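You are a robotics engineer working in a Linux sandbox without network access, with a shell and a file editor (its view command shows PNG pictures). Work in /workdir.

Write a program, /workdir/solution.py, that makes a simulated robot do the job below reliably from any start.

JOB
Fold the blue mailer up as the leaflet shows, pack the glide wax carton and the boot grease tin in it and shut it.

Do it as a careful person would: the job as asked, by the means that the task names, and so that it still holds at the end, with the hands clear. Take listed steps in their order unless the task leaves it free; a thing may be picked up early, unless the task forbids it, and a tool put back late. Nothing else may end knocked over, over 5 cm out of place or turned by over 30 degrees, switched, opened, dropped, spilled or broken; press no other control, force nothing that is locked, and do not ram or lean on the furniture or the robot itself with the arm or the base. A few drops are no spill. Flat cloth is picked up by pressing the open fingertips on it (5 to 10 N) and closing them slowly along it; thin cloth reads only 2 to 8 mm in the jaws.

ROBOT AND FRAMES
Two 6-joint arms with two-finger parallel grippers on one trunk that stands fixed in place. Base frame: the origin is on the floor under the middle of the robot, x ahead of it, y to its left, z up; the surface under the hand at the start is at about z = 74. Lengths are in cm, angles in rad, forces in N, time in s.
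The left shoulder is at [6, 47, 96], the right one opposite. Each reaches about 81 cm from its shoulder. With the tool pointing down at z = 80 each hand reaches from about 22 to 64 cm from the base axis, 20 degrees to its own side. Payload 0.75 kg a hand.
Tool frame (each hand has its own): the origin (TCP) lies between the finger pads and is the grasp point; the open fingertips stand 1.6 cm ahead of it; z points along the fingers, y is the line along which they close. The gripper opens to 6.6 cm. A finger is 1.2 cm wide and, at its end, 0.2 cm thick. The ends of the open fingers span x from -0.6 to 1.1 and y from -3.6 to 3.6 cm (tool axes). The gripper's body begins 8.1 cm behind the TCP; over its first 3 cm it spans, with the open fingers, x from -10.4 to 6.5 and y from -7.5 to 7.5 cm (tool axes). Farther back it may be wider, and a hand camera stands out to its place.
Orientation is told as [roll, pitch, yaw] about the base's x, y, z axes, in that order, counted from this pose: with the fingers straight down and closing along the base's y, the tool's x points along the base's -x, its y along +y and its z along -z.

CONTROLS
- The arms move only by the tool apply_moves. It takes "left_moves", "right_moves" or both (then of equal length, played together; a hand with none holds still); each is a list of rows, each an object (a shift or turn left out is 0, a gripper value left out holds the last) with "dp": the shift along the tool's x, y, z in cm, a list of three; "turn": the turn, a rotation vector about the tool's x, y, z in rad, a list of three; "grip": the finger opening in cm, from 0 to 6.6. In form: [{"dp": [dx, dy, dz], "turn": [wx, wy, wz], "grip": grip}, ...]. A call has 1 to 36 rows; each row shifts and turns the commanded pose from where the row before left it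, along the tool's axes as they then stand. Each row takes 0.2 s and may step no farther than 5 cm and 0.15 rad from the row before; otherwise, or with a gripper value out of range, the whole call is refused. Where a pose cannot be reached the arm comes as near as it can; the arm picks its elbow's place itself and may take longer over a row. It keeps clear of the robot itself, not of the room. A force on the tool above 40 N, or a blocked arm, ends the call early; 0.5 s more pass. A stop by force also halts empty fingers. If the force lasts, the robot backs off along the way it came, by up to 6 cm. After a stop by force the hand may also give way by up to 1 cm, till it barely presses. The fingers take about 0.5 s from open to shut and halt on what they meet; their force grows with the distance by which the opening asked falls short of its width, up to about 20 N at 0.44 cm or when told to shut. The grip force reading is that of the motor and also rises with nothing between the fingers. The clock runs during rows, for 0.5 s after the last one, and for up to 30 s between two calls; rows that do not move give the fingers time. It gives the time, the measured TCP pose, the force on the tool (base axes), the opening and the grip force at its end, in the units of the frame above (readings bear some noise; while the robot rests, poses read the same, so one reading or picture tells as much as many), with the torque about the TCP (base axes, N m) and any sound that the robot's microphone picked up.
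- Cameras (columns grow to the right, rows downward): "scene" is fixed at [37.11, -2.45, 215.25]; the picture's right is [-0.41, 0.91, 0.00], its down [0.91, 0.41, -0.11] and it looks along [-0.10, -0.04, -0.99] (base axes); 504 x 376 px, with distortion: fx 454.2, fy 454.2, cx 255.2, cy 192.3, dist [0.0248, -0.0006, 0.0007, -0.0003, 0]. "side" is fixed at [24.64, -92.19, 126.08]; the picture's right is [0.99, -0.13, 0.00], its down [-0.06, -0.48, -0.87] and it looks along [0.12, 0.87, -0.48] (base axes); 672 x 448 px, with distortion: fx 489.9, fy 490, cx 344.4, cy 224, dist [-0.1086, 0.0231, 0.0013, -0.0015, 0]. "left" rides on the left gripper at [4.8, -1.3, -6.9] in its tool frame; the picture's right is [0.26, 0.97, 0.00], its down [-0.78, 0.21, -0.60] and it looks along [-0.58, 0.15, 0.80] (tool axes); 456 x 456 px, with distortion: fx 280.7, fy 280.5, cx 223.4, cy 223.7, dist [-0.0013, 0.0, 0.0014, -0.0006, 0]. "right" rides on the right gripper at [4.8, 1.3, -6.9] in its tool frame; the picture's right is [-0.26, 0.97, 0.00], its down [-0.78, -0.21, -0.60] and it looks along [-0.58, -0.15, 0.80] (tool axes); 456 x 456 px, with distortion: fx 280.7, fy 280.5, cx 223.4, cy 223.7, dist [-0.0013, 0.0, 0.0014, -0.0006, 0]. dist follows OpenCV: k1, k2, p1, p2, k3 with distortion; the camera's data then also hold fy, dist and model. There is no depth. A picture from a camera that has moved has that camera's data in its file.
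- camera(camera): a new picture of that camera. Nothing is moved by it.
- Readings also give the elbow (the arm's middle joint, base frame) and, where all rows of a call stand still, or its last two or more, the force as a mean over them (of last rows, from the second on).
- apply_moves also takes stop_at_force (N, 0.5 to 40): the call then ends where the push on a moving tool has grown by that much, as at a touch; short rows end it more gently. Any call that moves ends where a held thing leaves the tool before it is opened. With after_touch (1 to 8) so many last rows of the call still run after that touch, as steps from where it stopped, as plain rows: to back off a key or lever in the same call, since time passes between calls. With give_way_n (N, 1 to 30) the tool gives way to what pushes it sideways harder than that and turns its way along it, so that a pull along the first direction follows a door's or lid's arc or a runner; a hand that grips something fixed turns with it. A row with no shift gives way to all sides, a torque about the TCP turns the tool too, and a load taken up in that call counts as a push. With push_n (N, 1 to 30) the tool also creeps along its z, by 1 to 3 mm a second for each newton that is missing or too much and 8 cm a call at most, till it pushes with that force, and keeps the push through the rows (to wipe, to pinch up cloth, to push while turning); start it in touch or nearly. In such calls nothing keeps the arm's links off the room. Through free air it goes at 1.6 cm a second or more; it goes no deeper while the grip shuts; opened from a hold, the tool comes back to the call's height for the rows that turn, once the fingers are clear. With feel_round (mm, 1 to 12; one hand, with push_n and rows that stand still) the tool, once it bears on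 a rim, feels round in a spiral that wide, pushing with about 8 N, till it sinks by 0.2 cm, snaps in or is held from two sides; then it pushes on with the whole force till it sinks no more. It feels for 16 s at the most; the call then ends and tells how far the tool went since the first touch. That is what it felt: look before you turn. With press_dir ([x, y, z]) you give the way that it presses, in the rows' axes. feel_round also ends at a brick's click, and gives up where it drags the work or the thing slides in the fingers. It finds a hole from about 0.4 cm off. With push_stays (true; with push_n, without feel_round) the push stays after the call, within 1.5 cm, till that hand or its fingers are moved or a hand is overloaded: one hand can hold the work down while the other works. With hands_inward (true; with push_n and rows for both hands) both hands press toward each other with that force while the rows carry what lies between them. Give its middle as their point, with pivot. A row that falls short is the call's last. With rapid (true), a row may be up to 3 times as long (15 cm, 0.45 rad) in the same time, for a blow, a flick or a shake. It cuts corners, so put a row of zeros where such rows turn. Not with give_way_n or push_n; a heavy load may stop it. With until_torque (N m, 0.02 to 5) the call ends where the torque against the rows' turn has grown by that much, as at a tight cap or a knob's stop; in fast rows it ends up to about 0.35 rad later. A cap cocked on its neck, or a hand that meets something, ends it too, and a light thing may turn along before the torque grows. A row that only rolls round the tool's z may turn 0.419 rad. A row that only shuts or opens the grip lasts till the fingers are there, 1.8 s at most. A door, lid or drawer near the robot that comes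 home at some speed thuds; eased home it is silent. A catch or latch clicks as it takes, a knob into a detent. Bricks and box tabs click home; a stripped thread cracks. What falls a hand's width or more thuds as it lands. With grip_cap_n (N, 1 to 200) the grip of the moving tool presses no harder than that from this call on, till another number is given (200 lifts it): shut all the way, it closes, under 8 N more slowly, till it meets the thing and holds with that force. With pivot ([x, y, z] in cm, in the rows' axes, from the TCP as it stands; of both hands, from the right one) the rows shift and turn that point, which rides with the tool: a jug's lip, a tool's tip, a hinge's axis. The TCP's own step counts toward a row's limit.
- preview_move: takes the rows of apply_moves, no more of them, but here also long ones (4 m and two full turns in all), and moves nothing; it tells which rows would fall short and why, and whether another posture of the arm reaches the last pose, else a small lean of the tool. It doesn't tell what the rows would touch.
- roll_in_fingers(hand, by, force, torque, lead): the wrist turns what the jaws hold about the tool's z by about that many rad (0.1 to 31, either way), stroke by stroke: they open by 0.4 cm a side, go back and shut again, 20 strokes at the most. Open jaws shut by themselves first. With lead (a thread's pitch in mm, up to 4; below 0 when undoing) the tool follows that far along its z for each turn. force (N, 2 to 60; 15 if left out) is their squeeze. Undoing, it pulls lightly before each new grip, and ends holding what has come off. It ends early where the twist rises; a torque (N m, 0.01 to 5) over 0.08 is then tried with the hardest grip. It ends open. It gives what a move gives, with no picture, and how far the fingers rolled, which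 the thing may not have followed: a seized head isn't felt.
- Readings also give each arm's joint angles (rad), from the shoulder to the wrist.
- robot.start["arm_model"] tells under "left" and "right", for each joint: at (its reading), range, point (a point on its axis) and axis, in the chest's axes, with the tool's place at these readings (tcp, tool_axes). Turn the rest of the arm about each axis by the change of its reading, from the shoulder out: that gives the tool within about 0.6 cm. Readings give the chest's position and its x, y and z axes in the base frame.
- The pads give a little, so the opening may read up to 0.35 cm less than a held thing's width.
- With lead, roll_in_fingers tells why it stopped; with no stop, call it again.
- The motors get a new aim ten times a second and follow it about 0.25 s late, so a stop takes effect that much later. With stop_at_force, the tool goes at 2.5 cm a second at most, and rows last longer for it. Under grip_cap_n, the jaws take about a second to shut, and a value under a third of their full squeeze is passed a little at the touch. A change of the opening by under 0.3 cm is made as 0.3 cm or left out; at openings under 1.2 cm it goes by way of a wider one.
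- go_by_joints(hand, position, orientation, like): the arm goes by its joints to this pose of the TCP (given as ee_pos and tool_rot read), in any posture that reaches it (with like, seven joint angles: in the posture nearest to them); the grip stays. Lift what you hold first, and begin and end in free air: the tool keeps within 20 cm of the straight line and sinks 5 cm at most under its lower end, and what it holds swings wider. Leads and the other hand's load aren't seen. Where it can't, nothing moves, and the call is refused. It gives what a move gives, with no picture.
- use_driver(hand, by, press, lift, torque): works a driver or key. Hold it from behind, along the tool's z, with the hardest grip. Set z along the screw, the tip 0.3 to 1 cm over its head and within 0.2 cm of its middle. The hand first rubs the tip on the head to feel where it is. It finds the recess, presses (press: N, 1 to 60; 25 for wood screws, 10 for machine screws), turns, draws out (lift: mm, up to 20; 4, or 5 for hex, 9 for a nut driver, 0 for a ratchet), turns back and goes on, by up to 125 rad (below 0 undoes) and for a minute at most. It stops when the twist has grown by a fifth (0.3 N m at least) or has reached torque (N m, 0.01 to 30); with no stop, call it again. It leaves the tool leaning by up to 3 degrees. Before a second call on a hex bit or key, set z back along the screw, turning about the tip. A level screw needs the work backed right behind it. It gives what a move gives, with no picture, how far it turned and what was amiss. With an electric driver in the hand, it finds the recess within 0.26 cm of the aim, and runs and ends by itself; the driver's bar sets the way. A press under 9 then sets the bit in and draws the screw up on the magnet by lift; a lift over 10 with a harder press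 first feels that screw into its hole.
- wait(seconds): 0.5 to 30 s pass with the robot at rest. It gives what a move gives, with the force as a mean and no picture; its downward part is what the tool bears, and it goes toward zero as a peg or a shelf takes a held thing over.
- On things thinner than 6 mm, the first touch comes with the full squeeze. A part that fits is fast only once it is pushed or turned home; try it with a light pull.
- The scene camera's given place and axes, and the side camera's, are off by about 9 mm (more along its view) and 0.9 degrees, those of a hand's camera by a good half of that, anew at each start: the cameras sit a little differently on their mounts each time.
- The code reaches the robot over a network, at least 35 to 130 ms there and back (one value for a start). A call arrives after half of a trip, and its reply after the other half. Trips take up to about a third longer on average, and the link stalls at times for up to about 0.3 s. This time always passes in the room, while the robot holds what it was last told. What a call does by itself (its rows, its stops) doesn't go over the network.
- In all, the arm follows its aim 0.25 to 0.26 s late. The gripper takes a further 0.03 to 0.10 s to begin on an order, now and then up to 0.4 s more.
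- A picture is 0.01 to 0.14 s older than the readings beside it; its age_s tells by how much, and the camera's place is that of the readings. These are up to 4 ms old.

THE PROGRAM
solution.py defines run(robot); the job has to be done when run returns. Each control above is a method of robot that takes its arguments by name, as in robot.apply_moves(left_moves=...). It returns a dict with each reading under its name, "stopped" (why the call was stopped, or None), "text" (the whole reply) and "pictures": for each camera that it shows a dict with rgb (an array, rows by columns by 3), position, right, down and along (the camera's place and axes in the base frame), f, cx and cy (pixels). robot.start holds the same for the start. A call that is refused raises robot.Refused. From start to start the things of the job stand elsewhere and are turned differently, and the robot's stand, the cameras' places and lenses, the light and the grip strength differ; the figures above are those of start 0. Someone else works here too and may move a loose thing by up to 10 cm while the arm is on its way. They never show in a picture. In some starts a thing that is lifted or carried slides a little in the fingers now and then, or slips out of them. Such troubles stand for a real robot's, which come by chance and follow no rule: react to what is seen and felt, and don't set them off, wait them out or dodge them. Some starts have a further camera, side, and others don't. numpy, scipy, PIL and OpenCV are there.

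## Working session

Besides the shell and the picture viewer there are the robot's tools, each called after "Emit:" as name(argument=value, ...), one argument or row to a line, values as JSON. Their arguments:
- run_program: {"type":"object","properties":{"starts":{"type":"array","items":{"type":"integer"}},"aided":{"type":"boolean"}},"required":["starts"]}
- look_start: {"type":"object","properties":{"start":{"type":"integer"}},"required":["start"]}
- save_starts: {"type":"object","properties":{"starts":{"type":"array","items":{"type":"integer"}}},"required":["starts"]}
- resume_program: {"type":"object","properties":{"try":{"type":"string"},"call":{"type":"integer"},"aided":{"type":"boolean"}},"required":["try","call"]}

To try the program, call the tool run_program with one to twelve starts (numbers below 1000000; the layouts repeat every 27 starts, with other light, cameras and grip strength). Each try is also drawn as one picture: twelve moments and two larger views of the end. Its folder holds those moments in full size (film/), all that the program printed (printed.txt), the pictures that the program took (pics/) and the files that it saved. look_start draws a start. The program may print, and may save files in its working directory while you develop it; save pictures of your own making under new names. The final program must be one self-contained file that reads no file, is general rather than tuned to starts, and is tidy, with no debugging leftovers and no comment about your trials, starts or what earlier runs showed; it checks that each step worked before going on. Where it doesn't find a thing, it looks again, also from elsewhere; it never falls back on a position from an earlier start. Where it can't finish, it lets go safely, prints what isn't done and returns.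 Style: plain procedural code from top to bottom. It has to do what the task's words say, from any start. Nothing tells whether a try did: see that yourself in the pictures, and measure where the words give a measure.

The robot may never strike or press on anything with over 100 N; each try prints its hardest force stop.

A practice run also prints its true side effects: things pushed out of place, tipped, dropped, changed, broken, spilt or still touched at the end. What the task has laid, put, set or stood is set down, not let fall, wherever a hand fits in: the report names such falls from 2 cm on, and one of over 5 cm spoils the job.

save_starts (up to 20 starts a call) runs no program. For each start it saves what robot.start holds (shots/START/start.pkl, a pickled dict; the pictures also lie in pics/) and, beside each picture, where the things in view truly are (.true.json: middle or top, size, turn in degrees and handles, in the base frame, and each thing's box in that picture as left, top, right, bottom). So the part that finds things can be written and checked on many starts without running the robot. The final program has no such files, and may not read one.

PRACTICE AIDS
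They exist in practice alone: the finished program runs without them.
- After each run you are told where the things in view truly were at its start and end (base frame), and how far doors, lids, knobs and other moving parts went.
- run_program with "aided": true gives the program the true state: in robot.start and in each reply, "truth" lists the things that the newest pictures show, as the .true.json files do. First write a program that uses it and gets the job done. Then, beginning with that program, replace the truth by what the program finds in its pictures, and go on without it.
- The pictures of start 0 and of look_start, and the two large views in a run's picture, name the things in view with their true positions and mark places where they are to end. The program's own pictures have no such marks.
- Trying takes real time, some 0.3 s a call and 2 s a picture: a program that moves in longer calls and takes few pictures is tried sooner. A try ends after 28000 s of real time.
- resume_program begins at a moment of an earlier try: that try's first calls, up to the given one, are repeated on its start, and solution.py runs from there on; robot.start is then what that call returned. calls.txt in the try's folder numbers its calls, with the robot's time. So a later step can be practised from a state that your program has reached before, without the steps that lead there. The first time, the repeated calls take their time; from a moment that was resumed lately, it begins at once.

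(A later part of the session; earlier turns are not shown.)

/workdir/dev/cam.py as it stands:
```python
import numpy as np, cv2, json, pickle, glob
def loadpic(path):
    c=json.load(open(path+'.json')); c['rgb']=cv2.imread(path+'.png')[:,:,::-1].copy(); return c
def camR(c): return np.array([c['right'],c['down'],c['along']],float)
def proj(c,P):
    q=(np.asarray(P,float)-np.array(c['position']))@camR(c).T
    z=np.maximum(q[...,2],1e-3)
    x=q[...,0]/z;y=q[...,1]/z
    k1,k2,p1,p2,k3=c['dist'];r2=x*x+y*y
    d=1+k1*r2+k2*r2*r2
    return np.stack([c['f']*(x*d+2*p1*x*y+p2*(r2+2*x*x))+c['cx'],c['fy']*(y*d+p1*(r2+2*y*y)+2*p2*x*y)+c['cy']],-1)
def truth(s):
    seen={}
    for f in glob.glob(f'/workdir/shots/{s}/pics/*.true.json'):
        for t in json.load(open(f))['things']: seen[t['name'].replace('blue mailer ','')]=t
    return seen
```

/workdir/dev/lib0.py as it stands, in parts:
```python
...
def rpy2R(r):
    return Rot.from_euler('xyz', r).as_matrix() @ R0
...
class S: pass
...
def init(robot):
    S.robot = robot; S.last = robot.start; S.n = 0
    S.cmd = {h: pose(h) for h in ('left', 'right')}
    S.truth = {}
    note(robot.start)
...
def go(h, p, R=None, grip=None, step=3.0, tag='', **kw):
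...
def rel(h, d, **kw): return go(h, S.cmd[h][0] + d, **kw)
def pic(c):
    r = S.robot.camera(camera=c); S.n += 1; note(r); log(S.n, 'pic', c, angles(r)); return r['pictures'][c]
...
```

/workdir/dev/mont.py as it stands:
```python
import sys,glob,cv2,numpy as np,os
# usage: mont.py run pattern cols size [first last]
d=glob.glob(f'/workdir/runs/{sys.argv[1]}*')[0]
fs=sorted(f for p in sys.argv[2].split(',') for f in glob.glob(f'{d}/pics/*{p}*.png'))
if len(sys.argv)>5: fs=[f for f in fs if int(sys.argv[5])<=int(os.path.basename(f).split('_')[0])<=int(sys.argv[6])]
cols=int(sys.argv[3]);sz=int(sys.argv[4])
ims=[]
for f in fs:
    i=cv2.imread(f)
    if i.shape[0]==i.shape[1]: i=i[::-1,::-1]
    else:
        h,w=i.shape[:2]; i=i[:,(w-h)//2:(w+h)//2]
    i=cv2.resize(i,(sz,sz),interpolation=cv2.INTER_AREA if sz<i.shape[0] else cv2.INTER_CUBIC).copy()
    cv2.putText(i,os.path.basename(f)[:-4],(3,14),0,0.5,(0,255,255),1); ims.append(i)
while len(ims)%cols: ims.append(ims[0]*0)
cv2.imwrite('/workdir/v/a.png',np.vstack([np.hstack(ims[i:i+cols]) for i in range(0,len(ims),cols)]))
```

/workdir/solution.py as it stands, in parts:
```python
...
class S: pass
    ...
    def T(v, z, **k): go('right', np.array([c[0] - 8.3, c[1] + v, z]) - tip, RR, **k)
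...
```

```bash
cd /workdir; cat runs/007*/log.txt | cut -c1-200 | sed 's/| o .*t0//'; python3 dev/mont.py 007 right,side 5 300 1 999
```

```text
/workdir/runs/007_start13 True
1  r [37,-30,98] e [0.21,0.06,-0.3] F [9,5,1] 
2  l [28.8,7.3,88] e [0.03,0.06,0.51] F [2,-2,2] 
3 pic scene M[36.8,0.3,74.1],-1,t0
4  l [28.8,5.3,76.5] e [0.12,0.21,0.5] F [-4,6,4] 
5  l [28.8,5.3,74] e [0.34,-0.39,1.59] F [-7,12,23] 
6  r [29,-18.1,85.3] e [0.37,0.15,0.61] F [1,-1,3] 
7  r [29,-16.6,75.9] e [0.25,-0.21,0.23] F [-4,-4,5] 
8  r [29,-16.6,75.4] e [0.23,-0.06,0.32] F [-4,-6,8] 
9  r [29,-16.6,75.1] e [0.3,-0,0.58] F [-6,-11,18] 
10  r [29,-15.1,75.2] e [0.45,-1.08,0.82] F [0,1,2] 

stops so far: 1,the hardest at 42 N
stopped in row 1 (right hand): the force on the tool passed its limit at 42 N (the readings are from after the stop); the commanded pose is now the measured one
11  r [29,-14.6,75.3] e [0.49,-1.51,0.51] F [2,1,1] 

stops so far: 2,the hardest at 47 N
stopped in row 1 (right hand): the force on the tool passed its limit at 47 N (the readings are from after the stop); the commanded pose is now the measured one
12 pic right M[37.1,-0.3,74.2],-1,t0
13  r [29,-14.3,75.9] e [0.41,-1.13,-0.06] F [-5,-12,6] 
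14  r [29,-14.1,76.5] e [-0.02,-0.56,-0.5] F [1,-2,-5] 
15  r [29,-13.8,77.3] e [-0.4,-0.46,-0.84] F [1,-0,-7] 
16  r [29,-13.1,78.3] e [-0.35,-0.48,-0.82] F [-1,-0,-7] 
17  r [29,-12.1,78.8] e [-0.44,-0.64,-0.89] F [1,-0,-6] 
18 pic right M[37.2,0.4,74.2],-3,t0
19  r [29,-15.1,77.8] e [-0.15,-0.13,-0.53] F [5,4,-5] 
20  r [29,-16.6,76.3] e [0.15,-0.03,0.34] F [1,1,4] 
21 wait 3 M[37.2,0.4,74.2],-3,t0
22  r [29,-13.1,78.3] e [-0.62,-0.54,-0.79] F [0,-1,-6] 
23  r [29,-11.1,78.8] e [-0.67,-0.4,-0.45] F [-1,-2,-2] 
24  r [29,-13.1,78.3] e [-0.4,-0.12,-0.61] F [5,5,-6] 
25  r [29,-15.1,77.8] e [-0.29,-0.25,-0.56] F [6,5,-8] 
26  r [29,-13.1,78.3] e [-0.52,-0.55,-0.44] F [-1,-2,-3] 
27  r [29,-10.1,78.8] e [-0.22,-0.26,0.12] F [-4,-6,3] 
28  r [29,-13.1,78.3] e [-0.15,-0.1,-0.61] F [5,5,-7] 
29  r [29,-15.1,77.8] e [-0.15,-0.17,-0.72] F [6,4,-6] 
30  r [29,-13.1,78.3] e [-0.27,-0.37,-0.59] F [-2,-3,0] 
31  r [29,-9.1,78.8] e [-0.19,-0.52,-0.12] F [-4,-5,4] 
32  r [29,-13.1,78.3] e [0.02,-0.12,-0.56] F [5,5,-8] 
33  r [29,-15.1,77.8] e [-0.04,-0.21,-0.4] F [5,5,-7] 
34  r [29,-13.1,78.3] e [-0.47,-0.44,-0.38] F [-1,-1,-4] 
35  r [29,-8.1,78.3] e [-0.2,-0.52,0.2] F [-4,-5,4] 
36  r [29,-13.1,78.3] e [-0.27,-0.28,-0.45] F [4,6,-7] 
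37  r [29,-15.1,77.8] e [-0.23,-0.29,-0.34] F [6,5,-7] 
38  r [29,-13.1,78.3] e [-0.43,-0.48,-0.23] F [-2,-2,-1] 
39  r [29,-7.1,78.3] e [-0.23,-0.38,0.33] F [-4,-6,4] 
40  r [29,-13.1,78.3] e [-0.04,0.01,-0.56] F [6,5,-7] 
41  r [29,-15.1,77.8] e [-0.03,-0,-0.47] F [5,6,-8] 
42 wait 10 M[37.2,0.4,74.2],-3,t0
43 wait 30 M[37.2,0.4,74.2],-3,t0
44  r [29,-13.1,78.3] e [-0.18,-0.24,-0.02] F [-2,-3,0] 
45  r [29,-8.1,78.8] e [-0.13,-0.42,-0.07] F [-3,-5,4] 
46  r [29,-6.6,77.8] e [-0.21,-0.51,-0.01] F [-4,-6,5] 
47  r [29,-6.6,76.8] e [-0.14,-0.43,0.05] F [-3,-5,4] 
48 pic right M[37.2,0.4,74.2],-3,t0
49 wait 10 M[37.2,0.4,74.2],-3,t0
50  r [29,-7.1,80.8] e [-0.34,-0.2,-1.03] F [4,7,-7] 
51 wait 1 M[37.2,0.4,74.1],-3,t0
52 wait 10 M[37.2,0.4,74.1],-3,t0
53 wait 30 M[37.2,0.4,74.1],-3,t0
54 pic right M[37.2,0.4,74.1],-3,t0
55 pic side M[37.2,0.4,74.1],-3,t0
```

View /workdir/v/a.png

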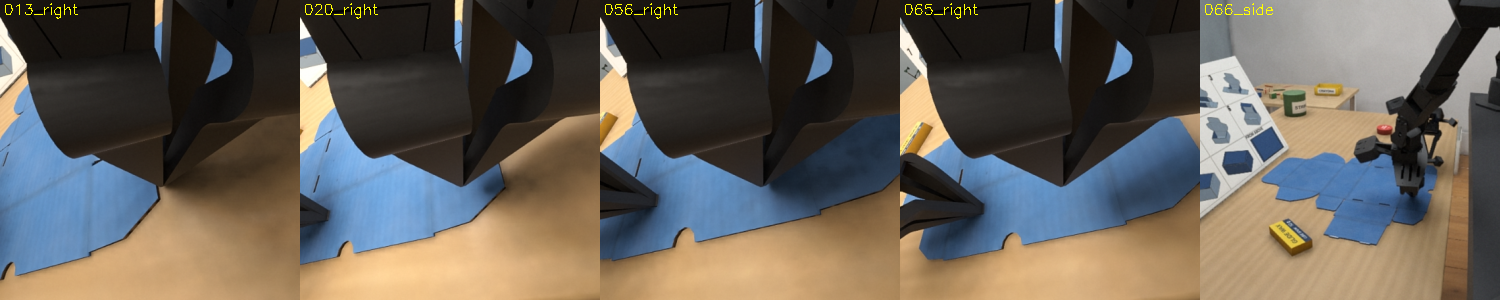

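```bash
cd /workdir; cat > dev/rec.py <<'EOF'
"""Development wrapper: records every call and reply."""
import pickle, time, os
class Rec:
    def __init__(self, robot):
        self.r = robot; self.start = robot.start; self.Refused = robot.Refused; self.n = 0
        self.f = open('rec.pkl', 'wb'); self.dump('start', {}, robot.start)
    def dump(self, name, kw, r):
        d = dict(r); d['pictures'] = {k: dict(v) for k, v in (r.get('pictures') or {}).items()}
        pickle.dump((self.n, name, kw, d, time.time()), self.f); self.f.flush()
    def __getattr__(self, name):
        def call(**kw):
            r = getattr(self.r, name)(**kw); self.n += 1; self.dump(name, kw, r); self.last = r
            return r
        return call
def load(run):
    import glob
    out = []
    with open(glob.glob(f'/workdir/runs/{run}*')[0] + '/rec.pkl', 'rb') as f:
        while True:
            try: out.append(pickle.load(f))
            except EOFError: return out
EOF
cat dev/lib0.py > solution.py; cat >> solution.py <<'EOF'
def run(robot):
    import sys, pickle
    sys.path.insert(0, '/workdir/dev')
    from rec import Rec
    robot = Rec(robot)
    init(robot)
    rng = np.random.default_rng(1)
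    c = np.array(S.truth['blue mailer']['centre'])
    cmds = []
    for h, s in (('right', -1), ('left', 1)):
        o = 'left' if h == 'right' else 'right'
        go(o, [35, -s * 35, 98], rpy2R([0, 0, 0]))
        p, R = np.array([35, s * 25, 95.0]), rpy2R([0, 0, 0])
        S.last = robot.go_by_joints(hand=h, position=p.tolist(), orientation=[0, 0, 0]); S.cmd[h] = (p, R)
        for i in range(22):
            for _ in range(100):
                p = np.array([rng.uniform(27, 42), s * rng.uniform(0, 22), rng.uniform(83, 94)])
                R = Rot.from_euler('x', -s * rng.uniform(0, 0.8)).as_matrix() @ rpy2R([0, rng.uniform(-0.3, 0.4), -s * rng.uniform(-0.3, 1.6)])
                cam = p + R @ [4.8, 0, -6.9]; d = R @ [-0.58, 0, 0.8]
                hit = cam + d * (74 - cam[2]) / d[2]
                w = p - 20 * R[:, 2] - [6, s * 47, 96]
                if d[2] < -0.45 and np.linalg.norm(hit[:2] - c[:2] - [5, 0]) < 13 and np.linalg.norm(w) < 57: break
            go(h, p, R); cmds.append((robot.n, h, p, R))
            pic(h)
            if i % 4 == 0:
                for k in range(4):
                    rel(h, rng.normal(size=3) * 0.5); cmds.append((robot.n, h, *S.cmd[h]))
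                pic(h)
    pickle.dump(cmds, open('cmds.pkl', 'wb'))
EOF
```

```text
(no output)
```

Emit:
run_program(
  starts=[13,26],
  aided=true,
)

```text
start 13: the program ran to its end; ended at 140 s after 152 calls; force stops 0; side effects: none; picture: runs/008_start13/film.png
truly, at the start (base frame, cm): blue mailer middle [36.8, 0.3, 74.1], turned -91.0 degrees; glide wax carton middle [48.6, 25.7, 74.9], turned -35.0 degrees; blue mailer inside top [37.2, 0.2, 74.3], turned -91.0 degrees; boot grease tin middle [44.0, -35.3, 74.9], turned -97.0 degrees; blue mailer right wall top middle [36.5, -15.7, 74.1], turned to 0.0 degrees (shut 90.0, open 0.0); blue mailer right outer wall middle [36.6, -12.2, 74.1], turned to -0.0 degrees (shut 90.0, open 0.0); blue mailer right inner wall middle [36.5, -19.2, 74.1], turned to 0.0 degrees (shut 90.0, open 0.0); blue mailer right back ear middle [45.3, -11.4, 74.1], turned to 0.0 degrees (shut 90.0, open 0.0); blue mailer right front ear middle [27.9, -11.1, 74.1], turned to -0.0 degrees (shut 90.0, open 0.0); blue mailer left outer wall middle [37.0, 12.7, 74.1], turned to -0.0 degrees (shut 90.0, open 0.0); blue mailer left front ear middle [28.3, 11.9, 74.1], turned to -0.0 degrees (shut 90.0, open 0.0); blue mailer right lid wing middle [54.1, -10.6, 74.1], turned to 0.0 degrees (shut 90.0, open 0.0); blue mailer left wall top middle [37.1, 16.2, 74.1], turned to 0.0 degrees (shut 90.0, open 0.0); blue mailer back wall middle [45.6, 0.1, 74.1], turned to -0.0 degrees (shut 90.0, open 0.0); blue mailer left inner wall middle [37.2, 19.7, 74.1], turned to 0.0 degrees (shut 90.0, open 0.0); blue mailer front wall middle [28.0, 0.4, 74.1], turned to 0.0 degrees (shut 90.0, open 0.0)
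truly, at the end (base frame, cm): blue mailer middle [36.8, 0.3, 74.1], turned -91.0 degrees; glide wax carton middle [48.6, 25.7, 74.9], turned -35.0 degrees; blue mailer inside top [37.2, 0.2, 74.3], turned -91.0 degrees; boot grease tin middle [44.0, -35.3, 74.9], turned -97.0 degrees; blue mailer left inner wall middle [37.2, 19.7, 74.1], turned to 0.0 degrees (shut 90.0, open 0.0); blue mailer left wall top middle [37.1, 16.2, 74.1], turned to 0.0 degrees (shut 90.0, open 0.0); blue mailer left outer wall middle [37.0, 12.7, 74.1], turned to -0.0 degrees (shut 90.0, open 0.0); blue mailer left front ear middle [28.3, 11.9, 74.1], turned to -0.0 degrees (shut 90.0, open 0.0); blue mailer left back ear middle [45.7, 11.6, 74.1], turned to 0.0 degrees (shut 90.0, open 0.0); blue mailer front wall middle [28.0, 0.4, 74.1], turned to 0.0 degrees (shut 90.0, open 0.0); blue mailer left lid wing middle [54.5, 10.5, 74.1], turned to 0.0 degrees (shut 90.0, open 0.0); blue mailer back wall middle [45.6, 0.1, 74.1], turned to -0.0 degrees (shut 90.0, open 0.0); blue mailer right inner wall middle [36.5, -19.2, 74.1], turned to 0.0 degrees (shut 90.0, open 0.0); blue mailer lid middle [54.2, -0.1, 74.1], turned to -0.0 degrees (shut 90.0, open 0.0); blue mailer right wall top middle [36.5, -15.7, 74.1], turned to 0.0 degrees (shut 90.0, open 0.0); blue mailer right outer wall middle [36.6, -12.2, 74.1], turned to -0.0 degrees (shut 90.0, open 0.0)
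truly, parts that move: blue mailer right wall top turns from 90 (shut) to 0 (open) degrees: 0 at the start, 0 to 0 on the way, 0 at the end; blue mailer right outer wall turns from 90 (shut) to 0 (open) degrees: -0 at the start, -0 to -0 on the way, -0 at the end; blue mailer right inner wall turns from 90 (shut) to 0 (open) degrees: 0 at the start, 0 to 0 on the way, 0 at the end; blue mailer right back ear turns from 90 (shut) to 0 (open) degrees: 0 at the start, 0 to 0 on the way, 0 at the end; blue mailer right front ear turns from 90 (shut) to 0 (open) degrees: -0 at the start, -0 to -0 on the way, -0 at the end; blue mailer left outer wall turns from 90 (shut) to 0 (open) degrees: -0 at the start, -0 to -0 on the way, -0 at the end; blue mailer left front ear turns from 90 (shut) to 0 (open) degrees: -0 at the start, -0 to -0 on the way, -0 at the end; blue mailer right lid wing turns from 90 (shut) to 0 (open) degrees: 0 at the start, 0 to 0 on the way, 0 at the end

start 26: the program ran to its end; ended at 134 s after 152 calls; force stops 0; side effects: none; picture: runs/008_start26/film.png
truly, at the start (base frame, cm): blue mailer middle [34.9, -2.9, 74.1], turned -92.0 degrees; glide wax carton middle [53.9, 16.7, 74.9], turned -14.0 degrees; blue mailer inside top [35.3, -2.9, 74.3], turned -92.0 degrees; boot grease tin middle [40.4, -35.0, 74.9], turned 9.0 degrees; blue mailer left outer wall middle [35.3, 9.6, 74.1], turned to -0.0 degrees (shut 90.0, open 0.0); blue mailer left wall top middle [35.4, 13.1, 74.1], turned to 0.0 degrees (shut 90.0, open 0.0); blue mailer left front ear middle [26.6, 8.8, 74.1], turned to -0.0 degrees (shut 90.0, open 0.0); blue mailer left inner wall middle [35.5, 16.5, 74.1], turned to 0.0 degrees (shut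 90.0, open 0.0); blue mailer left back ear middle [43.9, 8.3, 74.1], turned to 0.0 degrees (shut 90.0, open 0.0); blue mailer right inner wall middle [34.3, -22.3, 74.1], turned to 0.0 degrees (shut 90.0, open 0.0); blue mailer front wall middle [26.1, -2.7, 74.1], turned to 0.0 degrees (shut 90.0, open 0.0); blue mailer right wall top middle [34.4, -18.9, 74.1], turned to 0.0 degrees (shut 90.0, open 0.0); blue mailer back wall middle [43.7, -3.2, 74.1], turned to -0.0 degrees (shut 90.0, open 0.0); blue mailer right outer wall middle [34.5, -15.4, 74.1], turned to -0.0 degrees (shut 90.0, open 0.0); blue mailer right back ear middle [43.2, -14.7, 74.1], turned to 0.0 degrees (shut 90.0, open 0.0); blue mailer left lid wing middle [52.7, 7.1, 74.1], turned to 0.0 degrees (shut 90.0, open 0.0)
truly, at the end (base frame, cm): blue mailer middle [34.9, -2.9, 74.1], turned -92.0 degrees; glide wax carton middle [53.9, 16.7, 74.9], turned -14.0 degrees; blue mailer inside top [35.3, -2.9, 74.3], turned -92.0 degrees; boot grease tin middle [40.4, -35.0, 74.9], turned 9.0 degrees; blue mailer left outer wall middle [35.3, 9.6, 74.1], turned to -0.0 degrees (shut 90.0, open 0.0); blue mailer left back ear middle [43.9, 8.3, 74.1], turned to 0.0 degrees (shut 90.0, open 0.0); blue mailer left wall top middle [35.4, 13.1, 74.1], turned to 0.0 degrees (shut 90.0, open 0.0); blue mailer back wall middle [43.7, -3.2, 74.1], turned to -0.0 degrees (shut 90.0, open 0.0); blue mailer left front ear middle [26.6, 8.8, 74.1], turned to -0.0 degrees (shut 90.0, open 0.0); blue mailer left inner wall middle [35.5, 16.5, 74.1], turned to 0.0 degrees (shut 90.0, open 0.0); blue mailer front wall middle [26.1, -2.7, 74.1], turned to 0.0 degrees (shut 90.0, open 0.0); blue mailer left lid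 wing middle [52.7, 7.1, 74.1], turned to 0.0 degrees (shut 90.0, open 0.0); blue mailer lid middle [52.3, -3.5, 74.1], turned to -0.0 degrees (shut 90.0, open 0.0); blue mailer right back ear middle [43.2, -14.7, 74.1], turned to 0.0 degrees (shut 90.0, open 0.0); blue mailer right outer wall middle [34.5, -15.4, 74.1], turned to -0.0 degrees (shut 90.0, open 0.0); blue mailer right front ear middle [25.9, -14.2, 74.1], turned to -0.0 degrees (shut 90.0, open 0.0)
truly, parts that move: blue mailer left outer wall turns from 90 (shut) to 0 (open) degrees: -0 at the start, -0 to -0 on the way, -0 at the end; blue mailer left wall top turns from 90 (shut) to 0 (open) degrees: 0 at the start, 0 to 0 on the way, 0 at the end; blue mailer left front ear turns from 90 (shut) to 0 (open) degrees: -0 at the start, -0 to -0 on the way, -0 at the end; blue mailer left inner wall turns from 90 (shut) to 0 (open) degrees: 0 at the start, 0 to 0 on the way, 0 at the end; blue mailer left back ear turns from 90 (shut) to 0 (open) degrees: 0 at the start, 0 to 0 on the way, 0 at the end; blue mailer right inner wall turns from 90 (shut) to 0 (open) degrees: 0 at the start, 0 to 0 on the way, 0 at the end; blue mailer front wall turns from 90 (shut) to 0 (open) degrees: 0 at the start, 0 to 0 on the way, 0 at the end; blue mailer right wall top turns from 90 (shut) to 0 (open) degrees: 0 at the start, 0 to 0 on the way, 0 at the end
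```

```bash
cd /workdir; ls runs; python3 dev/mont.py 008 right 7 220 1 999
```

```text
003_start0
004_start13
005_start13
006_start13
007_start13
008_start13
008_start26
```

View /workdir/v/a.png

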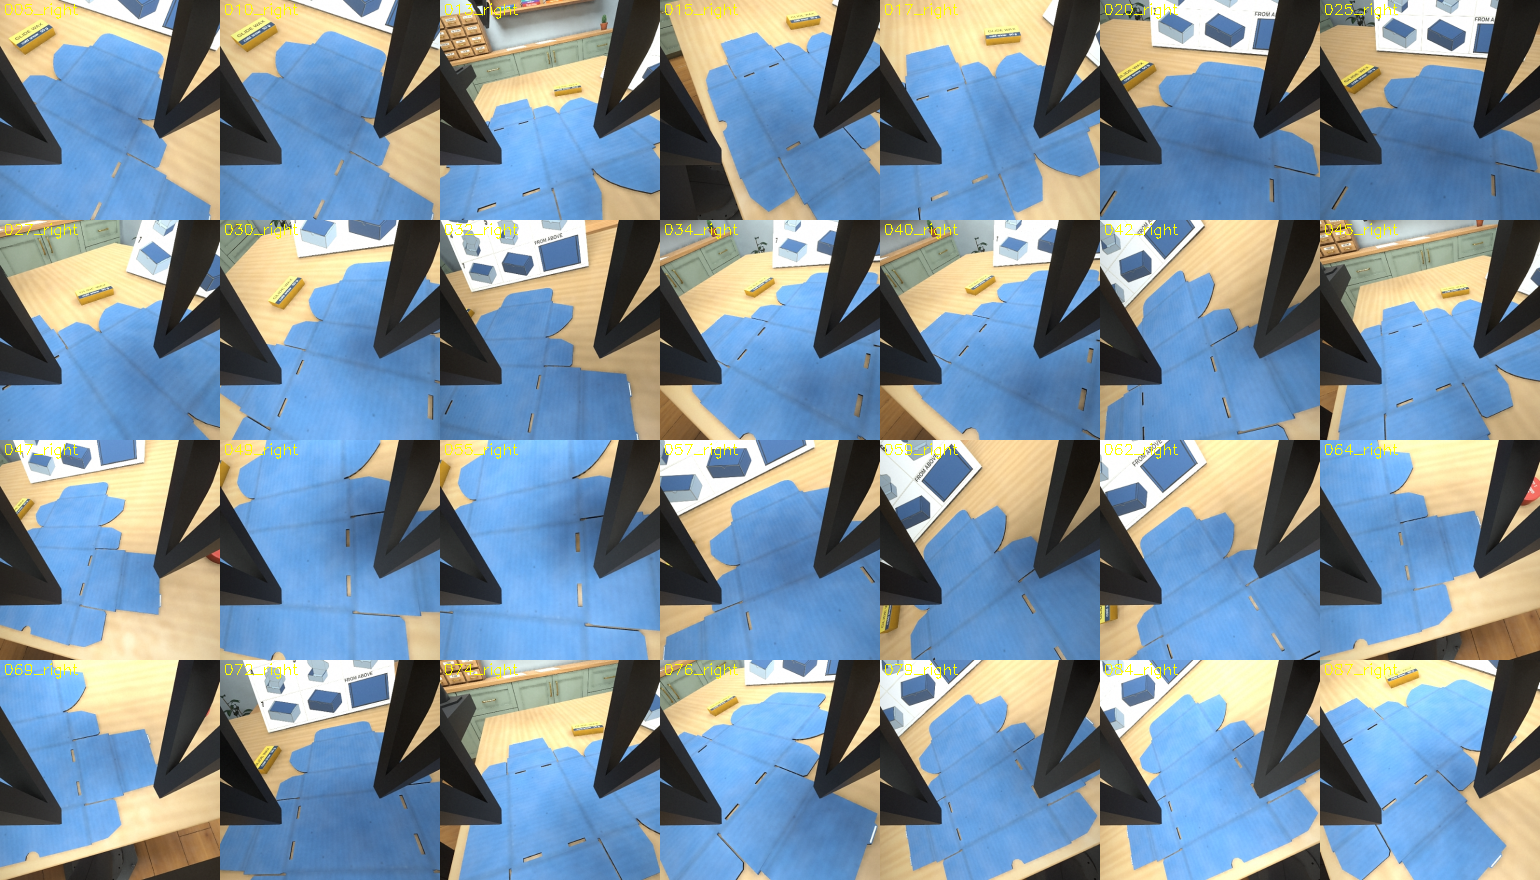

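```bash
cd /workdir; cat > dev/kin.py <<'EOF'
import numpy as np
from scipy.spatial.transform import Rotation as Rot
R0 = np.diag([-1.0, 1.0, -1.0])
J6 = [0, 1, 3, 4, 5, 6]
def rpy2R(r): return Rot.from_euler('xyz', r).as_matrix() @ R0
def axrot(a, t):
    K = np.array([[0, -a[2], a[1]], [a[2], 0, -a[0]], [-a[1], a[0], 0]])
    return np.eye(3) + np.sin(t) * K + (1 - np.cos(t)) * K @ K
def model(start, h):
    m = start['arm_model'][h]
    ax = np.array(m['axis'])[J6]; ax /= np.linalg.norm(ax, axis=1)[:, None]
    u, _, vt = np.linalg.svd(np.array(m['tool_axes']).T)
    return dict(at=np.array(m['at'])[J6], pt=np.array(m['point'])[J6] + [0, 0, 96], ax=ax, tcp=np.array(m['tcp']) + [0, 0, 96], R=u @ vt, rng=np.array(m['range'])[J6])
def fk(m, q, jac=False):
    R = np.eye(3); t = np.zeros(3); A = []; P = []
    for i in range(6):
        A.append(R @ m['ax'][i]); P.append(R @ m['pt'][i] + t)
        Ri = axrot(m['ax'][i], q[i] - m['at'][i])
        t = t + R @ (m['pt'][i] - Ri @ m['pt'][i]); R = R @ Ri
    p = R @ m['tcp'] + t
    if not jac: return p, R @ m['R']
    A = np.array(A); P = np.array(P)
    return p, R @ m['R'], np.vstack([np.cross(A, p - P).T, A.T]), P
def ik(m, p, R, q):
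    q = np.array(q, float)
    for _ in range(40):
        a, B, J, _P = fk(m, q, True)
        e = np.r_[p - a, 20 * Rot.from_matrix(R @ B.T).as_rotvec()]
        if np.abs(e).max() < 1e-3: break
        J[3:] *= 20
        d = np.linalg.solve(J.T @ J + 0.1 * np.eye(6), J.T @ e)
        q = np.clip(q + d * min(1, 0.4 / np.abs(d).max()), m['rng'][:, 0], m['rng'][:, 1])
    return q, np.abs(e).max()
EOF
python3 -c "
import sys; sys.path.insert(0,'dev')
from kin import *; from rec import load; import pickle
np.set_printoptions(precision=1,suppress=True,linewidth=160)
for run in ('008_start13','008_start26'):
    L=load(run); st=L[0][3]; cm=pickle.load(open(f'runs/{run}/cmds.pkl','rb'))
    for hh in ('right','left'):
        m=model(st,hh); prev=None; E=[];D=[];Q=[];FE=[]
        for n,h,p,R in cm:
            if h!=hh: continue
            r=L[n][3]; q=np.array(r[h+'_joint angles'])[J6]
            a,B=fk(m,q); FE.append(np.r_[10*(a-r[h+'_ee_pos']),1000*Rot.from_matrix(B@rpy2R(r[h+'_tool_rot']).T).as_rotvec()])
            qc,e=ik(m,p,R,q)
            if prev is not None: E.append(q-qc);D.append(qc-prev);Q.append(q)
            prev=qc
        E=np.array(E)*1000;D=np.array(D)*1000
        print(run,hh,'fk-read',np.mean(FE,0),np.std(FE,0))
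        for nm,msk in (('+',D>30),('-',D<-30)):
            print('  ',nm,np.array([E[msk[:,j],j].mean() for j in range(6)]),np.array([E[msk[:,j],j].std() for j in range(6)]))
        if run.endswith('13') and hh=='right':
            for d,e in list(zip(D,E))[:16]: print(d.round(0),e.round(0))
"
```

```text
008_start13 right fk-read [ 0.  -0.1 -0.1  0.1 -0.3 -0.2] [0.3 0.2 0.3 1.  0.9 1.3]
   + [-1.2  3.   3.  -5.  -6.3 -3.9] [3.7 7.1 5.4 7.2 6.3 7.2]
   - [ 2.3 29.8 20.1  5.8 -0.3  1.2] [ 3.5  4.1 10.1  6.5  3.6  6.5]
[  4. -12.  31.   1. -19.   3.] [ 0.  5. 16. -0. -4.  3.]
[ -4.  11. -15.  -1.   4.  -4.] [ 4. -6. 31.  0. -9.  6.]
[  4. -16.  30.   1. -14.   3.] [ 0. 10. 12. -0. -4.  3.]
[ 10.  14. -42.   2.  28.  11.] [  0.  -0.  28.  -3. -14.  -0.]
[ -268.  -409.   761.   402.  -749. -1341.] [  1.  29.   5. -10.  -0.   8.]
[ 451.   26.  -66. -463.  327.  937.] [ 4.  1. 15.  2. -6. -5.]
[-144.  165. -242.  644. -150.  566.] [ 1. 11. 12. -8.  4. -7.]
[ -24.  163. -373. -708.  464. -857.] [-4. 19. -8.  7.  7.  3.]
[ 10. -20.  44.   1. -23.  12.] [-7. 39.  3.  4.  2. -4.]
[ -4.  21. -10.  -1. -11.  -3.] [-3. 17. 13.  5.  3.  1.]
[14. -5. -3.  2.  9. 13.] [-2. 22.  5.  3. -0. -2.]
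[  5. -10.  11.   1.  -1.   5.] [-6. 33. -7.  2.  2. -4.]
[  72.  -60.  163.   26. -340. 1026.] [-4. 33.  9.  6. -3. -5.]
[-210. -433.  829.  766. -405. -798.] [ 2. 30.  4. -4. -3.  1.]
[ -86.  191. -554. -425.  394.  788.] [ -0.   2.  27.   3. -14.  -8.]
[ 168.  291. -302. -201.  -58. -820.] [ 2.  1. 26.  0. -5.  7.]
008_start13 left fk-read [ 0.   0.   0.1 -0.  -0.  -0. ] [0.2 0.2 0.2 0.9 0.9 1. ]
   + [ -2.9   2.3  -2.2 -10.   -3.7  -5.4] [2.4 4.  7.5 7.5 3.4 4. ]
   - [ 4.5 24.1 17.4  5.5  5.4  9.6] [3.8 5.9 4.1 5.  5.9 8.1]
008_start26 right fk-read [-0.  -0.  -0.1  0.   0.1  0.1] [0.3 0.2 0.3 0.9 1.1 1.1]
   + [-1.5  4.  -1.5 -6.5 -3.4 -6.2] [1.7 2.2 3.8 5.3 5.8 2.5]
   - [ 2.  32.3 17.4  2.4  3.4  3.4] [2.5 3.7 6.5 3.  3.7 6.4]
008_start26 left fk-read [-0.  -0.  -0.  -0.   0.2  0. ] [0.3 0.3 0.3 1.1 1.  1.1]
   + [-1.3  4.   0.9 -6.2 -5.5 -2.3] [2.8 3.3 4.6 3.7 4.  3.3]
   - [ 1.5 29.9 14.7  0.2  3.3  6.9] [1.9 3.4 6.7 2.2 4.5 3.7]
```

```bash
cd /workdir; cat > dev/flat.py <<'EOF'
import sys; sys.path.insert(0,'/workdir/dev')
from cam import *
from scipy.spatial.transform import Rotation as Rot
from scipy.ndimage import map_coordinates
HALF=[(-11.95,1.0),(-11.95,9.0),(-11.65,9.0),(-11.65,11.9),(-10.3,14.2),(-6.4,14.2),(-5.7,14.2),(-5.7,15.63),(-5.4,15.63),(-5.15,22.45),(5.15,22.45),(5.4,15.63),(5.7,15.63),(5.7,14.2),(6.4,14.2),(10.3,14.2),(11.65,11.9),(11.65,9.0),(11.94,9.0),(12.1,8.2),(12.6,9.8),(13.8,11.2),(15.3,12.4),(17.0,13.55),(20.4,13.55),(22.2,8.2),(22.9,8.2),(22.9,7.7),(26.5,7.7),(27.9,7.1),(28.5,5.7)]
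def outline(half=HALF,step=0.35):
    pts=half+[(u,-v) for u,v in half[::-1]]
    P=[];N=[]
    for a,b in zip(pts[:-1],pts[1:]):
        a=np.array(a);b=np.array(b);L=np.linalg.norm(b-a)
        if L<0.9: continue
        t=(b-a)/L
        for s in np.arange(0.3,L-0.25,step): P.append(np.r_[a+t*s,0]);N.append([-t[1],t[0],0])
    return np.array(P),np.array(N)
def slots():
    P=[];N=[]
    for su in (1,-1):
        for sv in (1,-1):
            for u in np.arange(2.2,3.9,0.3):
                P+=[[su*u,sv*8.42,0],[su*u,sv*8.88,0]];N+=[[0,sv,0],[0,-sv,0]]
    return np.array(P),np.array(N,float)
def blueness(rgb):
    f=rgb.astype(np.float32); s=f.sum(-1)
    return (f[...,2]-f[...,0])/(s+40),s
def moved(c,x):
    R=Rot.from_rotvec(x[3:]).as_matrix(); d=dict(c); d['position']=np.array(c['position'])+x[:3]
    for k in ('right','down','along'): d[k]=R@np.array(c[k])
    return d
def fit(c,cen,a,half=HALF):
    P,N=outline(half); Rz=Rot.from_euler('z',a).as_matrix()
    P=P@Rz.T+[cen[0],cen[1],74.3];N=N@Rz.T
    b,s=blueness(c['rgb']); f=c['rgb'].astype(np.float32); g=f[...,2]-f[...,0]
    x=np.zeros(6)
    for it,w in enumerate((40,40,30,20,12,8,5,3,3)):
        d=moved(c,x); uv=proj(d,P); T=np.cross(N,[0,0,1]); t=proj(d,P+0.05*T)-uv; n=np.c_[t[:,1],-t[:,0]]; n/=np.linalg.norm(n,axis=1)[:,None]+1e-9
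        n*=np.sign(((proj(d,P+0.05*N)-uv)*n).sum(1))[:,None]
        o=np.arange(-w-4,w+4.1,0.5); q=uv[:,None]+n[:,None]*o[None,:,None]
        B=map_coordinates(b,[q[...,1],q[...,0]],order=1,cval=np.nan); G=map_coordinates(g,[q[...,1],q[...,0]],order=1,cval=np.nan)
        ok=(B[:,:-16]>0.12)&(np.minimum(B[:,16:],B[:,12:-4])<-0.02)
        D=np.where(ok,G[:,7:-9]-G[:,9:-7],-1); D=np.nan_to_num(D,nan=-1)
        # first crossing of the blue level's half
        k=D.argmax(1); good=D.max(1)>5; i=np.arange(len(P))
        lev=G[i,np.maximum(k+8-7,0)]*0.5
        off=o[k+8].copy()
        for j in np.where(good)[0]:
            seg=G[j,k[j]+1:k[j]+15]; m=np.argmax(seg<lev[j])
            if m>0: off[j]=o[k[j]+m]+0.5*(seg[m-1]-lev[j])/(seg[m-1]-seg[m])
        tgt=uv+n*off[:,None]
        for _ in range(4):
            r0=((proj(moved(c,x),P)-tgt)*n).sum(1)[good]
            J=np.stack([(((proj(moved(c,x+e),P)-tgt)*n).sum(1)[good]-r0)/1e-4 for e in np.eye(6)*1e-4],1)
            sc=max(0.5,w/6); W=1/(1+(r0/sc)**2)/sc**2; pr=np.diag(1/np.array([1,1,1,.08,.08,.08])**2)
            H=J.T@(J*W[:,None])/4+pr
            x-=np.linalg.solve(H,J.T@(W*r0)/4+pr@x)
    return x,np.median(np.abs(r0)),good.sum(),np.sqrt(np.diag(np.linalg.inv(H)))
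if __name__=='__main__':
    from rec import load; from kin import *
    np.set_printoptions(precision=2,suppress=True,linewidth=160)
    out=[]
    for run,cen,a in (('008_start13',(36.8,.27),-1.15),('008_start26',(34.9,-2.9),-1.7)):
        L=load(run)
        for n,name,kw,r,_ in L:
            if name!='camera': last=r; continue
            h=kw['camera'];c=r['pictures'][h]
            x,res,ng,sd=fit(c,cen,np.radians(a))
            p=np.array(last[h+'_ee_pos']);R=rpy2R(last[h+'_tool_rot'])
            tcp=moved(c,x)['position']+Rot.from_rotvec(x[3:]).apply(p-c['position'])
            out.append((run,n,h,c,x,res,ng,sd,last,cen,a))
            if run.endswith('13') and h=='right': print(n,p,'dTCP',tcp-p,'rot',np.degrees(x[3:]),'tool',np.degrees(R.T@x[3:]),round(res,2),ng,round(sd[:3].max(),2))
    pickle.dump(out,open('/workdir/dev/flatfits.pkl','wb'))
EOF
time python3 dev/flat.py
```

```text
4 [38.94 -9.38 88.48] dTCP [0.14 0.12 0.42] rot [-3.56 -1.99  3.86] tool [ 4.75  0.9  -2.86] 0.17 202 0.08
9 [38.57 -8.88 88.38] dTCP [0.18 0.15 0.43] rot [-3.53 -2.01  3.85] tool [ 4.74  0.87 -2.85] 0.18 202 0.08
11 [ 41.07 -16.22  87.36] dTCP [-0.65 -0.31 -0.17] rot [-4.01 -2.01  5.69] tool [-0.1   4.13 -5.95] 0.25 264 0.03
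13 [ 27.24 -11.88  87.6 ] dTCP [ 0.05 -0.09  0.54] rot [-3.32 -2.89  5.19] tool [ 4.15  2.62 -4.72] 0.3 322 0.04
15 [30.75 -0.59 89.06] dTCP [-0.45 -0.13 -0.07] rot [-2.62 -2.84  5.26] tool [ 4.11  0.97 -4.97] 0.15 191 0.09
17 [40.43 -9.43 88.76] dTCP [0.09 0.06 0.69] rot [-4.16 -2.26  3.86] tool [ 3.38  3.89 -3.29] 0.41 258 0.04
22 [39.26 -9.03 87.57] dTCP [ 0.11 -0.03  0.56] rot [-3.97 -2.43  4.04] tool [ 3.55  3.7  -3.41] 0.33 256 0.04
24 [37.1  -4.39 85.35] dTCP [-0.02  0.39  0.41] rot [-3.47 -2.72  4.56] tool [ 3.97 -0.76 -4.89] 0.12 140 0.18
26 [ 28.28 -14.17  85.92] dTCP [-0.89 -0.17  0.01] rot [-2.55 -2.09  6.46] tool [ 2.54  2.73 -6.22] 0.14 254 0.05
28 [ 39.59 -14.19  91.06] dTCP [-0.05  0.11  0.11] rot [-3.6  -1.87  5.02] tool [ 4.1  -0.22 -4.97] 0.14 160 0.13
30 [41.44 -5.82 85.02] dTCP [-0.19 -0.04  0.12] rot [-3.68 -2.65  4.86] tool [ 3.17  2.4  -5.33] 0.2 149 0.11
35 [40.71 -4.5  83.54] dTCP [-0.3   0.11  0.04] rot [-3.75 -2.96  4.67] tool [ 3.56  2.38 -5.13] 0.19 123 0.15
37 [28.56 -4.89 84.36] dTCP [-0.54  0.07  0.09] rot [-2.73 -3.13  5.9 ] tool [ 2.74  0.78 -6.63] 0.13 164 0.17
39 [ 37.18 -11.21  82.83] dTCP [-0.51  0.52  0.2 ] rot [-3.04 -2.04  6.28] tool [ 2.12  0.23 -6.95] 0.1 118 0.07
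41 [ 34.61 -17.47  84.9 ] dTCP [-1.01  0.19  0.07] rot [-2.62 -1.53  6.68] tool [ 3.18  2.41 -6.15] 0.24 208 0.04
43 [ 35.93 -15.79  87.8 ] dTCP [-0.46 -0.36  0.17] rot [-3.98 -2.31  5.66] tool [ 1.16  4.   -5.98] 0.3 254 0.04
48 [ 35.41 -14.18  87.7 ] dTCP [-0.44 -0.31  0.14] rot [-3.87 -2.48  5.62] tool [ 1.33  3.86 -6.  ] 0.33 243 0.04
50 [ 32.19 -17.03  82.24] dTCP [-0.86  0.13  0.1 ] rot [-2.88 -1.76  6.64] tool [ 1.89  2.13 -6.89] 0.22 277 0.03
52 [28.51 -5.24 88.52] dTCP [-0.15 -0.12  0.11] rot [-2.92 -3.12  4.92] tool [ 4.41  1.2  -4.65] 0.22 213 0.08
54 [ 39.64 -16.41  88.84] dTCP [0.08 0.02 0.26] rot [-3.5  -1.16  4.98] tool [ 4.66  0.54 -4.05] 0.19 182 0.12
56 [ 27.98 -21.27  88.19] dTCP [-1.11 -0.28 -0.15] rot [-3.02 -1.95  6.64] tool [ 0.9   3.75 -6.49] 0.17 279 0.06
61 [ 27.32 -21.96  87.94] dTCP [-1.16 -0.27 -0.14] rot [-2.92 -1.89  6.62] tool [ 0.75  3.68 -6.47] 0.17 279 0.07
63 [ 40.7  -17.91  89.81] dTCP [-0.76  0.05 -0.22] rot [-3.09 -1.32  5.74] tool [ 5.29  1.61 -3.7 ] 0.32 275 0.04
65 [28.52 -8.23 82.86] dTCP [-1.    0.46  0.11] rot [-2.52 -2.57  6.69] tool [ 1.64  1.18 -7.32] 0.21 302 0.04
67 [31.   -2.5  90.55] dTCP [-0.46  0.05 -0.08] rot [-2.65 -3.3   5.61] tool [ 3.36 -0.77 -6.13] 0.26 304 0.07
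69 [29.58 -9.22 86.69] dTCP [-1.12  0.47  0.08] rot [-2.38 -2.78  6.77] tool [ 2.43  1.39 -7.17] 0.26 288 0.04
74 [28.75 -9.33 85.88] dTCP [-1.1   0.47  0.11] rot [-2.16 -2.7   6.81] tool [ 2.2   1.54 -7.15] 0.23 293 0.04
76 [ 34.94 -12.61  87.92] dTCP [-0.36 -0.31  0.16] rot [-3.82 -2.63  5.47] tool [ 1.51  3.83 -5.87] 0.34 224 0.06
real	0m7.169s
user	0m6.882s
sys	0m0.367s
```

```bash
cd /workdir; cat > dev/he.py <<'EOF'
import sys; sys.path.insert(0,'/workdir/dev')
from flat import *; from rec import load; from kin import *
np.set_printoptions(precision=2,suppress=True,linewidth=170)
out=pickle.load(open('/workdir/dev/flatfits.pkl','rb'))
for run in ('008_start13','008_start26'):
    L=load(run); st=L[0][3]; cm={n:(p,R) for n,h,p,R in pickle.load(open(f'runs/{run}/cmds.pkl','rb'))}
    for h in ('right','left'):
        m=model(st,h); D=[o for o in out if o[0]==run and o[2]==h and o[5]<0.5 and o[7][:3].max()<0.2]
        def build(kinds):
            A=[];Y=[];W=[]
            for _,n,_,c,x,res,ng,sd,last,_,_ in D:
                q=np.array(last[h+'_joint angles'])[J6]; p,R,J,P=fk(m,q,True); cp=np.array(c['position'])
                qc,_=ik(m,*cm[n-1],q)
                Jc=np.vstack([np.cross(J[3:].T,cp-P).T,J[3:]])
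                cols=[]
                if 'q' in kinds: cols.append(Jc*0.05)
                if 'mount' in kinds: cols+= [np.vstack([R,R*0])*0.4,np.vstack([R*0,R])*0.01]
                if 'base' in kinds:
                    b=np.array([6,47 if h=='left' else -47,83.3]); cols+=[np.vstack([np.eye(3),np.zeros((3,3))])*0.5,np.vstack([np.cross(np.eye(3),cp-b).T,np.eye(3)])*0.01]
                if 'grav' in kinds:
                    com=[(P[1]+P[2])/2,(P[2]+P[4])/2,p-12*R[:,2]]; mass=[0.8,0.8,0.9]; first=[1,2,4]
                    tau=np.array([sum(ms*9.8e-2*J[3:,j]@np.cross(cc-P[j],[0,0,-1]) for cc,ms,f in zip(com,mass,[1,2,5]) if j<=f) for j in range(6)])
                    cols.append(Jc*tau*0.02)
                    if 'sgn' in kinds: cols.append(Jc*np.tanh(tau/0.05)*0.01)
                if 'err' in kinds: cols.append(Jc*(q-qc)*0.5)
                if 'lin' in kinds: cols.append(Jc*(q-m['at'])*0.02)
                if 'sin' in kinds: cols+=[Jc*np.sin(q)*0.02,Jc*np.cos(q)*0.02]
                A.append(np.hstack(cols));Y.append(x);W.append(1/np.hypot(sd,[.05]*3+[.002]*3))
            return np.array(A),np.array(Y),np.array(W)
        print(run,h,len(D))
        for kinds in (['q'],['q','mount'],['q','mount','base'],['q','mount','grav'],['q','mount','grav','sgn'],['q','mount','base','grav'],['q','mount','base','err'],['q','mount','base','sin'],['q','mount','base','grav','sgn','err','sin']):
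            A,Y,W=build(kinds); k=A.shape[2]; rs=[]
            def solve(idx):
                a=(A[idx]*W[idx][...,None]).reshape(-1,k); y=(Y[idx]*W[idx]).ravel(); return np.linalg.solve(a.T@a+np.eye(k),a.T@y)
            for i in range(len(A)):
                th=solve(np.arange(len(A))!=i); r=Y[i]-A[i]@th; last=D[i][8]
                rs.append(np.r_[r[:3]+np.cross(r[3:],np.array(last[h+'_ee_pos'])-D[i][3]['position']),np.degrees(r[3:])])
            th=solve(np.ones(len(A),bool))
            print('  ',' '.join(kinds).ljust(32),np.std(rs,0),np.degrees(th[:6]*0.05), th[6:9]*0.4 if k>6 else '')
EOF
python3 dev/he.py
```

```text
008_start13 right 28
   q                                [0.21 0.24 0.12 0.32 0.37 0.22] [ 1.6   0.01 -0.87 -4.85  1.75 -1.07] 
   q mount                          [0.12 0.08 0.11 0.16 0.24 0.08] [ 1.49  0.67 -0.81 -4.71  0.86 -1.31] [ 0.02  0.38 -0.58]
   q mount base                     [0.08 0.06 0.08 0.15 0.19 0.08] [ 1.31 -0.01  0.3  -4.55  0.67 -1.63] [ 0.15  0.38 -0.63]
   q mount grav                     [0.08 0.09 0.1  0.14 0.28 0.08] [ 1.45  0.75  0.37 -4.77  0.92 -1.35] [ 0.03  0.42 -0.6 ]
   q mount grav sgn                 [0.08 0.08 0.1  0.16 0.28 0.09] [ 1.45  0.69  0.39 -4.74  0.93 -1.34] [ 0.03  0.42 -0.59]
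   q mount base grav                [0.08 0.06 0.07 0.14 0.19 0.08] [ 1.36 -0.52  1.11 -4.48  0.76 -1.58] [ 0.16  0.4  -0.62]
   q mount base err                 [0.08 0.07 0.08 0.15 0.2  0.1 ] [ 1.32 -0.02  0.3  -4.54  0.63 -1.62] [ 0.14  0.39 -0.65]
   q mount base sin                 [0.05 0.07 0.07 0.14 0.16 0.08] [ 2.29  0.1   0.1  -4.68  0.96 -1.83] [ 0.11  0.37 -0.35]
   q mount base grav sgn err sin    [0.05 0.07 0.07 0.16 0.16 0.09] [ 2.42 -0.2  -0.17 -4.42  0.9  -1.85] [ 0.1   0.37 -0.37]
008_start13 left 28
   q                                [0.33 0.26 0.18 0.53 0.4  0.4 ] [-0.87 -1.51  0.08  2.33  0.56  1.17] 
   q mount                          [0.08 0.06 0.09 0.14 0.21 0.11] [-1.23  0.04 -0.02  3.29 -0.13 -0.03] [ 0.02 -0.49 -1.05]
   q mount base                     [0.08 0.05 0.09 0.13 0.2  0.1 ] [-0.99  0.74 -0.3   3.17 -0.23  0.24] [-0.02 -0.52 -1.  ]
   q mount grav                     [0.08 0.06 0.09 0.14 0.21 0.11] [-1.22 -0.1   0.16  3.32 -0.16 -0.05] [ 0.02 -0.48 -1.07]
   q mount grav sgn                 [0.08 0.05 0.08 0.13 0.21 0.11] [-1.23 -0.08  0.21  3.28 -0.15 -0.07] [ 0.02 -0.49 -1.08]
   q mount base grav                [0.08 0.05 0.09 0.14 0.2  0.1 ] [-0.96  0.57 -0.03  3.24 -0.25  0.23] [-0.01 -0.52 -1.01]
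   q mount base err                 [0.08 0.06 0.09 0.13 0.19 0.11] [-0.99  0.75 -0.31  3.18 -0.25  0.24] [-0.02 -0.52 -1.  ]
   q mount base sin                 [0.07 0.05 0.1  0.12 0.17 0.1 ] [-0.42  1.23 -0.98  2.2   0.49  0.4 ] [-0.07 -0.51 -0.88]
   q mount base grav sgn err sin    [0.07 0.06 0.1  0.12 0.18 0.11] [-0.51  0.69 -1.09  2.52  0.57  0.41] [-0.08 -0.51 -0.86]
008_start26 right 28
   q                                [0.19 0.46 0.2  0.62 0.4  0.2 ] [-1.54  0.86 -1.62  1.49  1.15 -1.24] 
   q mount                          [0.1  0.09 0.08 0.35 0.17 0.16] [-1.02  0.54 -0.84  1.57  1.58 -0.87] [-0.64 -0.42 -0.19]
   q mount base                     [0.1  0.09 0.07 0.25 0.16 0.17] [-0.44 -0.12 -0.05  1.34  1.07 -0.35] [-0.62 -0.37 -0.01]
   q mount grav                     [0.1  0.09 0.09 0.34 0.17 0.16] [-1.03  0.87 -0.62  1.61  1.59 -0.89] [-0.62 -0.41 -0.21]
   q mount grav sgn                 [0.1  0.09 0.09 0.34 0.17 0.16] [-1.03  0.84 -0.6   1.59  1.57 -0.89] [-0.62 -0.41 -0.21]
   q mount base grav                [0.1  0.09 0.07 0.26 0.15 0.16] [-0.43  0.18 -0.17  1.38  0.94 -0.32] [-0.61 -0.37  0.03]
   q mount base err                 [0.09 0.09 0.08 0.25 0.15 0.17] [-0.44  0.1   0.06  1.38  0.97 -0.35] [-0.63 -0.37  0.  ]
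   q mount base sin                 [0.1  0.1  0.08 0.26 0.15 0.17] [-0.18  0.11  0.26  0.95  0.32 -0.62] [-0.62 -0.37  0.1 ]
   q mount base grav sgn err sin    [0.08 0.1  0.08 0.26 0.15 0.18] [ 0.2   0.06 -0.36  1.22  0.35 -0.67] [-0.64 -0.36  0.1 ]
008_start26 left 28
   q                                [0.56 0.23 0.22 0.55 0.38 0.28] [-1.76 -1.95  2.24  3.63 -1.88 -0.38] 
   q mount                          [0.07 0.1  0.11 0.2  0.12 0.21] [-0.9  -0.59  0.61  3.45 -1.09  0.56] [ 0.52  0.82 -0.45]
   q mount base                     [0.06 0.07 0.06 0.2  0.12 0.15] [-1.01  0.05 -0.83  3.16 -0.72  0.64] [ 0.38  0.83 -0.47]
   q mount grav                     [0.07 0.1  0.06 0.22 0.18 0.17] [-0.94 -1.6   1.18  3.64 -1.04  0.56] [ 0.52  0.82 -0.37]
   q mount grav sgn                 [0.07 0.1  0.06 0.22 0.18 0.17] [-0.94 -1.54  1.14  3.65 -1.04  0.56] [ 0.52  0.82 -0.37]
   q mount base grav                [0.06 0.07 0.06 0.21 0.13 0.14] [-0.95 -0.47 -0.04  3.29 -0.74  0.7 ] [ 0.4   0.82 -0.43]
   q mount base err                 [0.06 0.07 0.06 0.19 0.11 0.14] [-0.96  0.17 -0.75  3.24 -0.82  0.64] [ 0.4   0.82 -0.49]
   q mount base sin                 [0.06 0.06 0.06 0.21 0.13 0.11] [-1.61  0.42 -0.64  2.56 -0.35  0.33] [ 0.36  0.82 -0.29]
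   q mount base grav sgn err sin    [0.05 0.06 0.06 0.2  0.13 0.11] [-1.61 -0.52 -0.97  2.63 -0.06  0.46] [ 0.35  0.81 -0.27]
```

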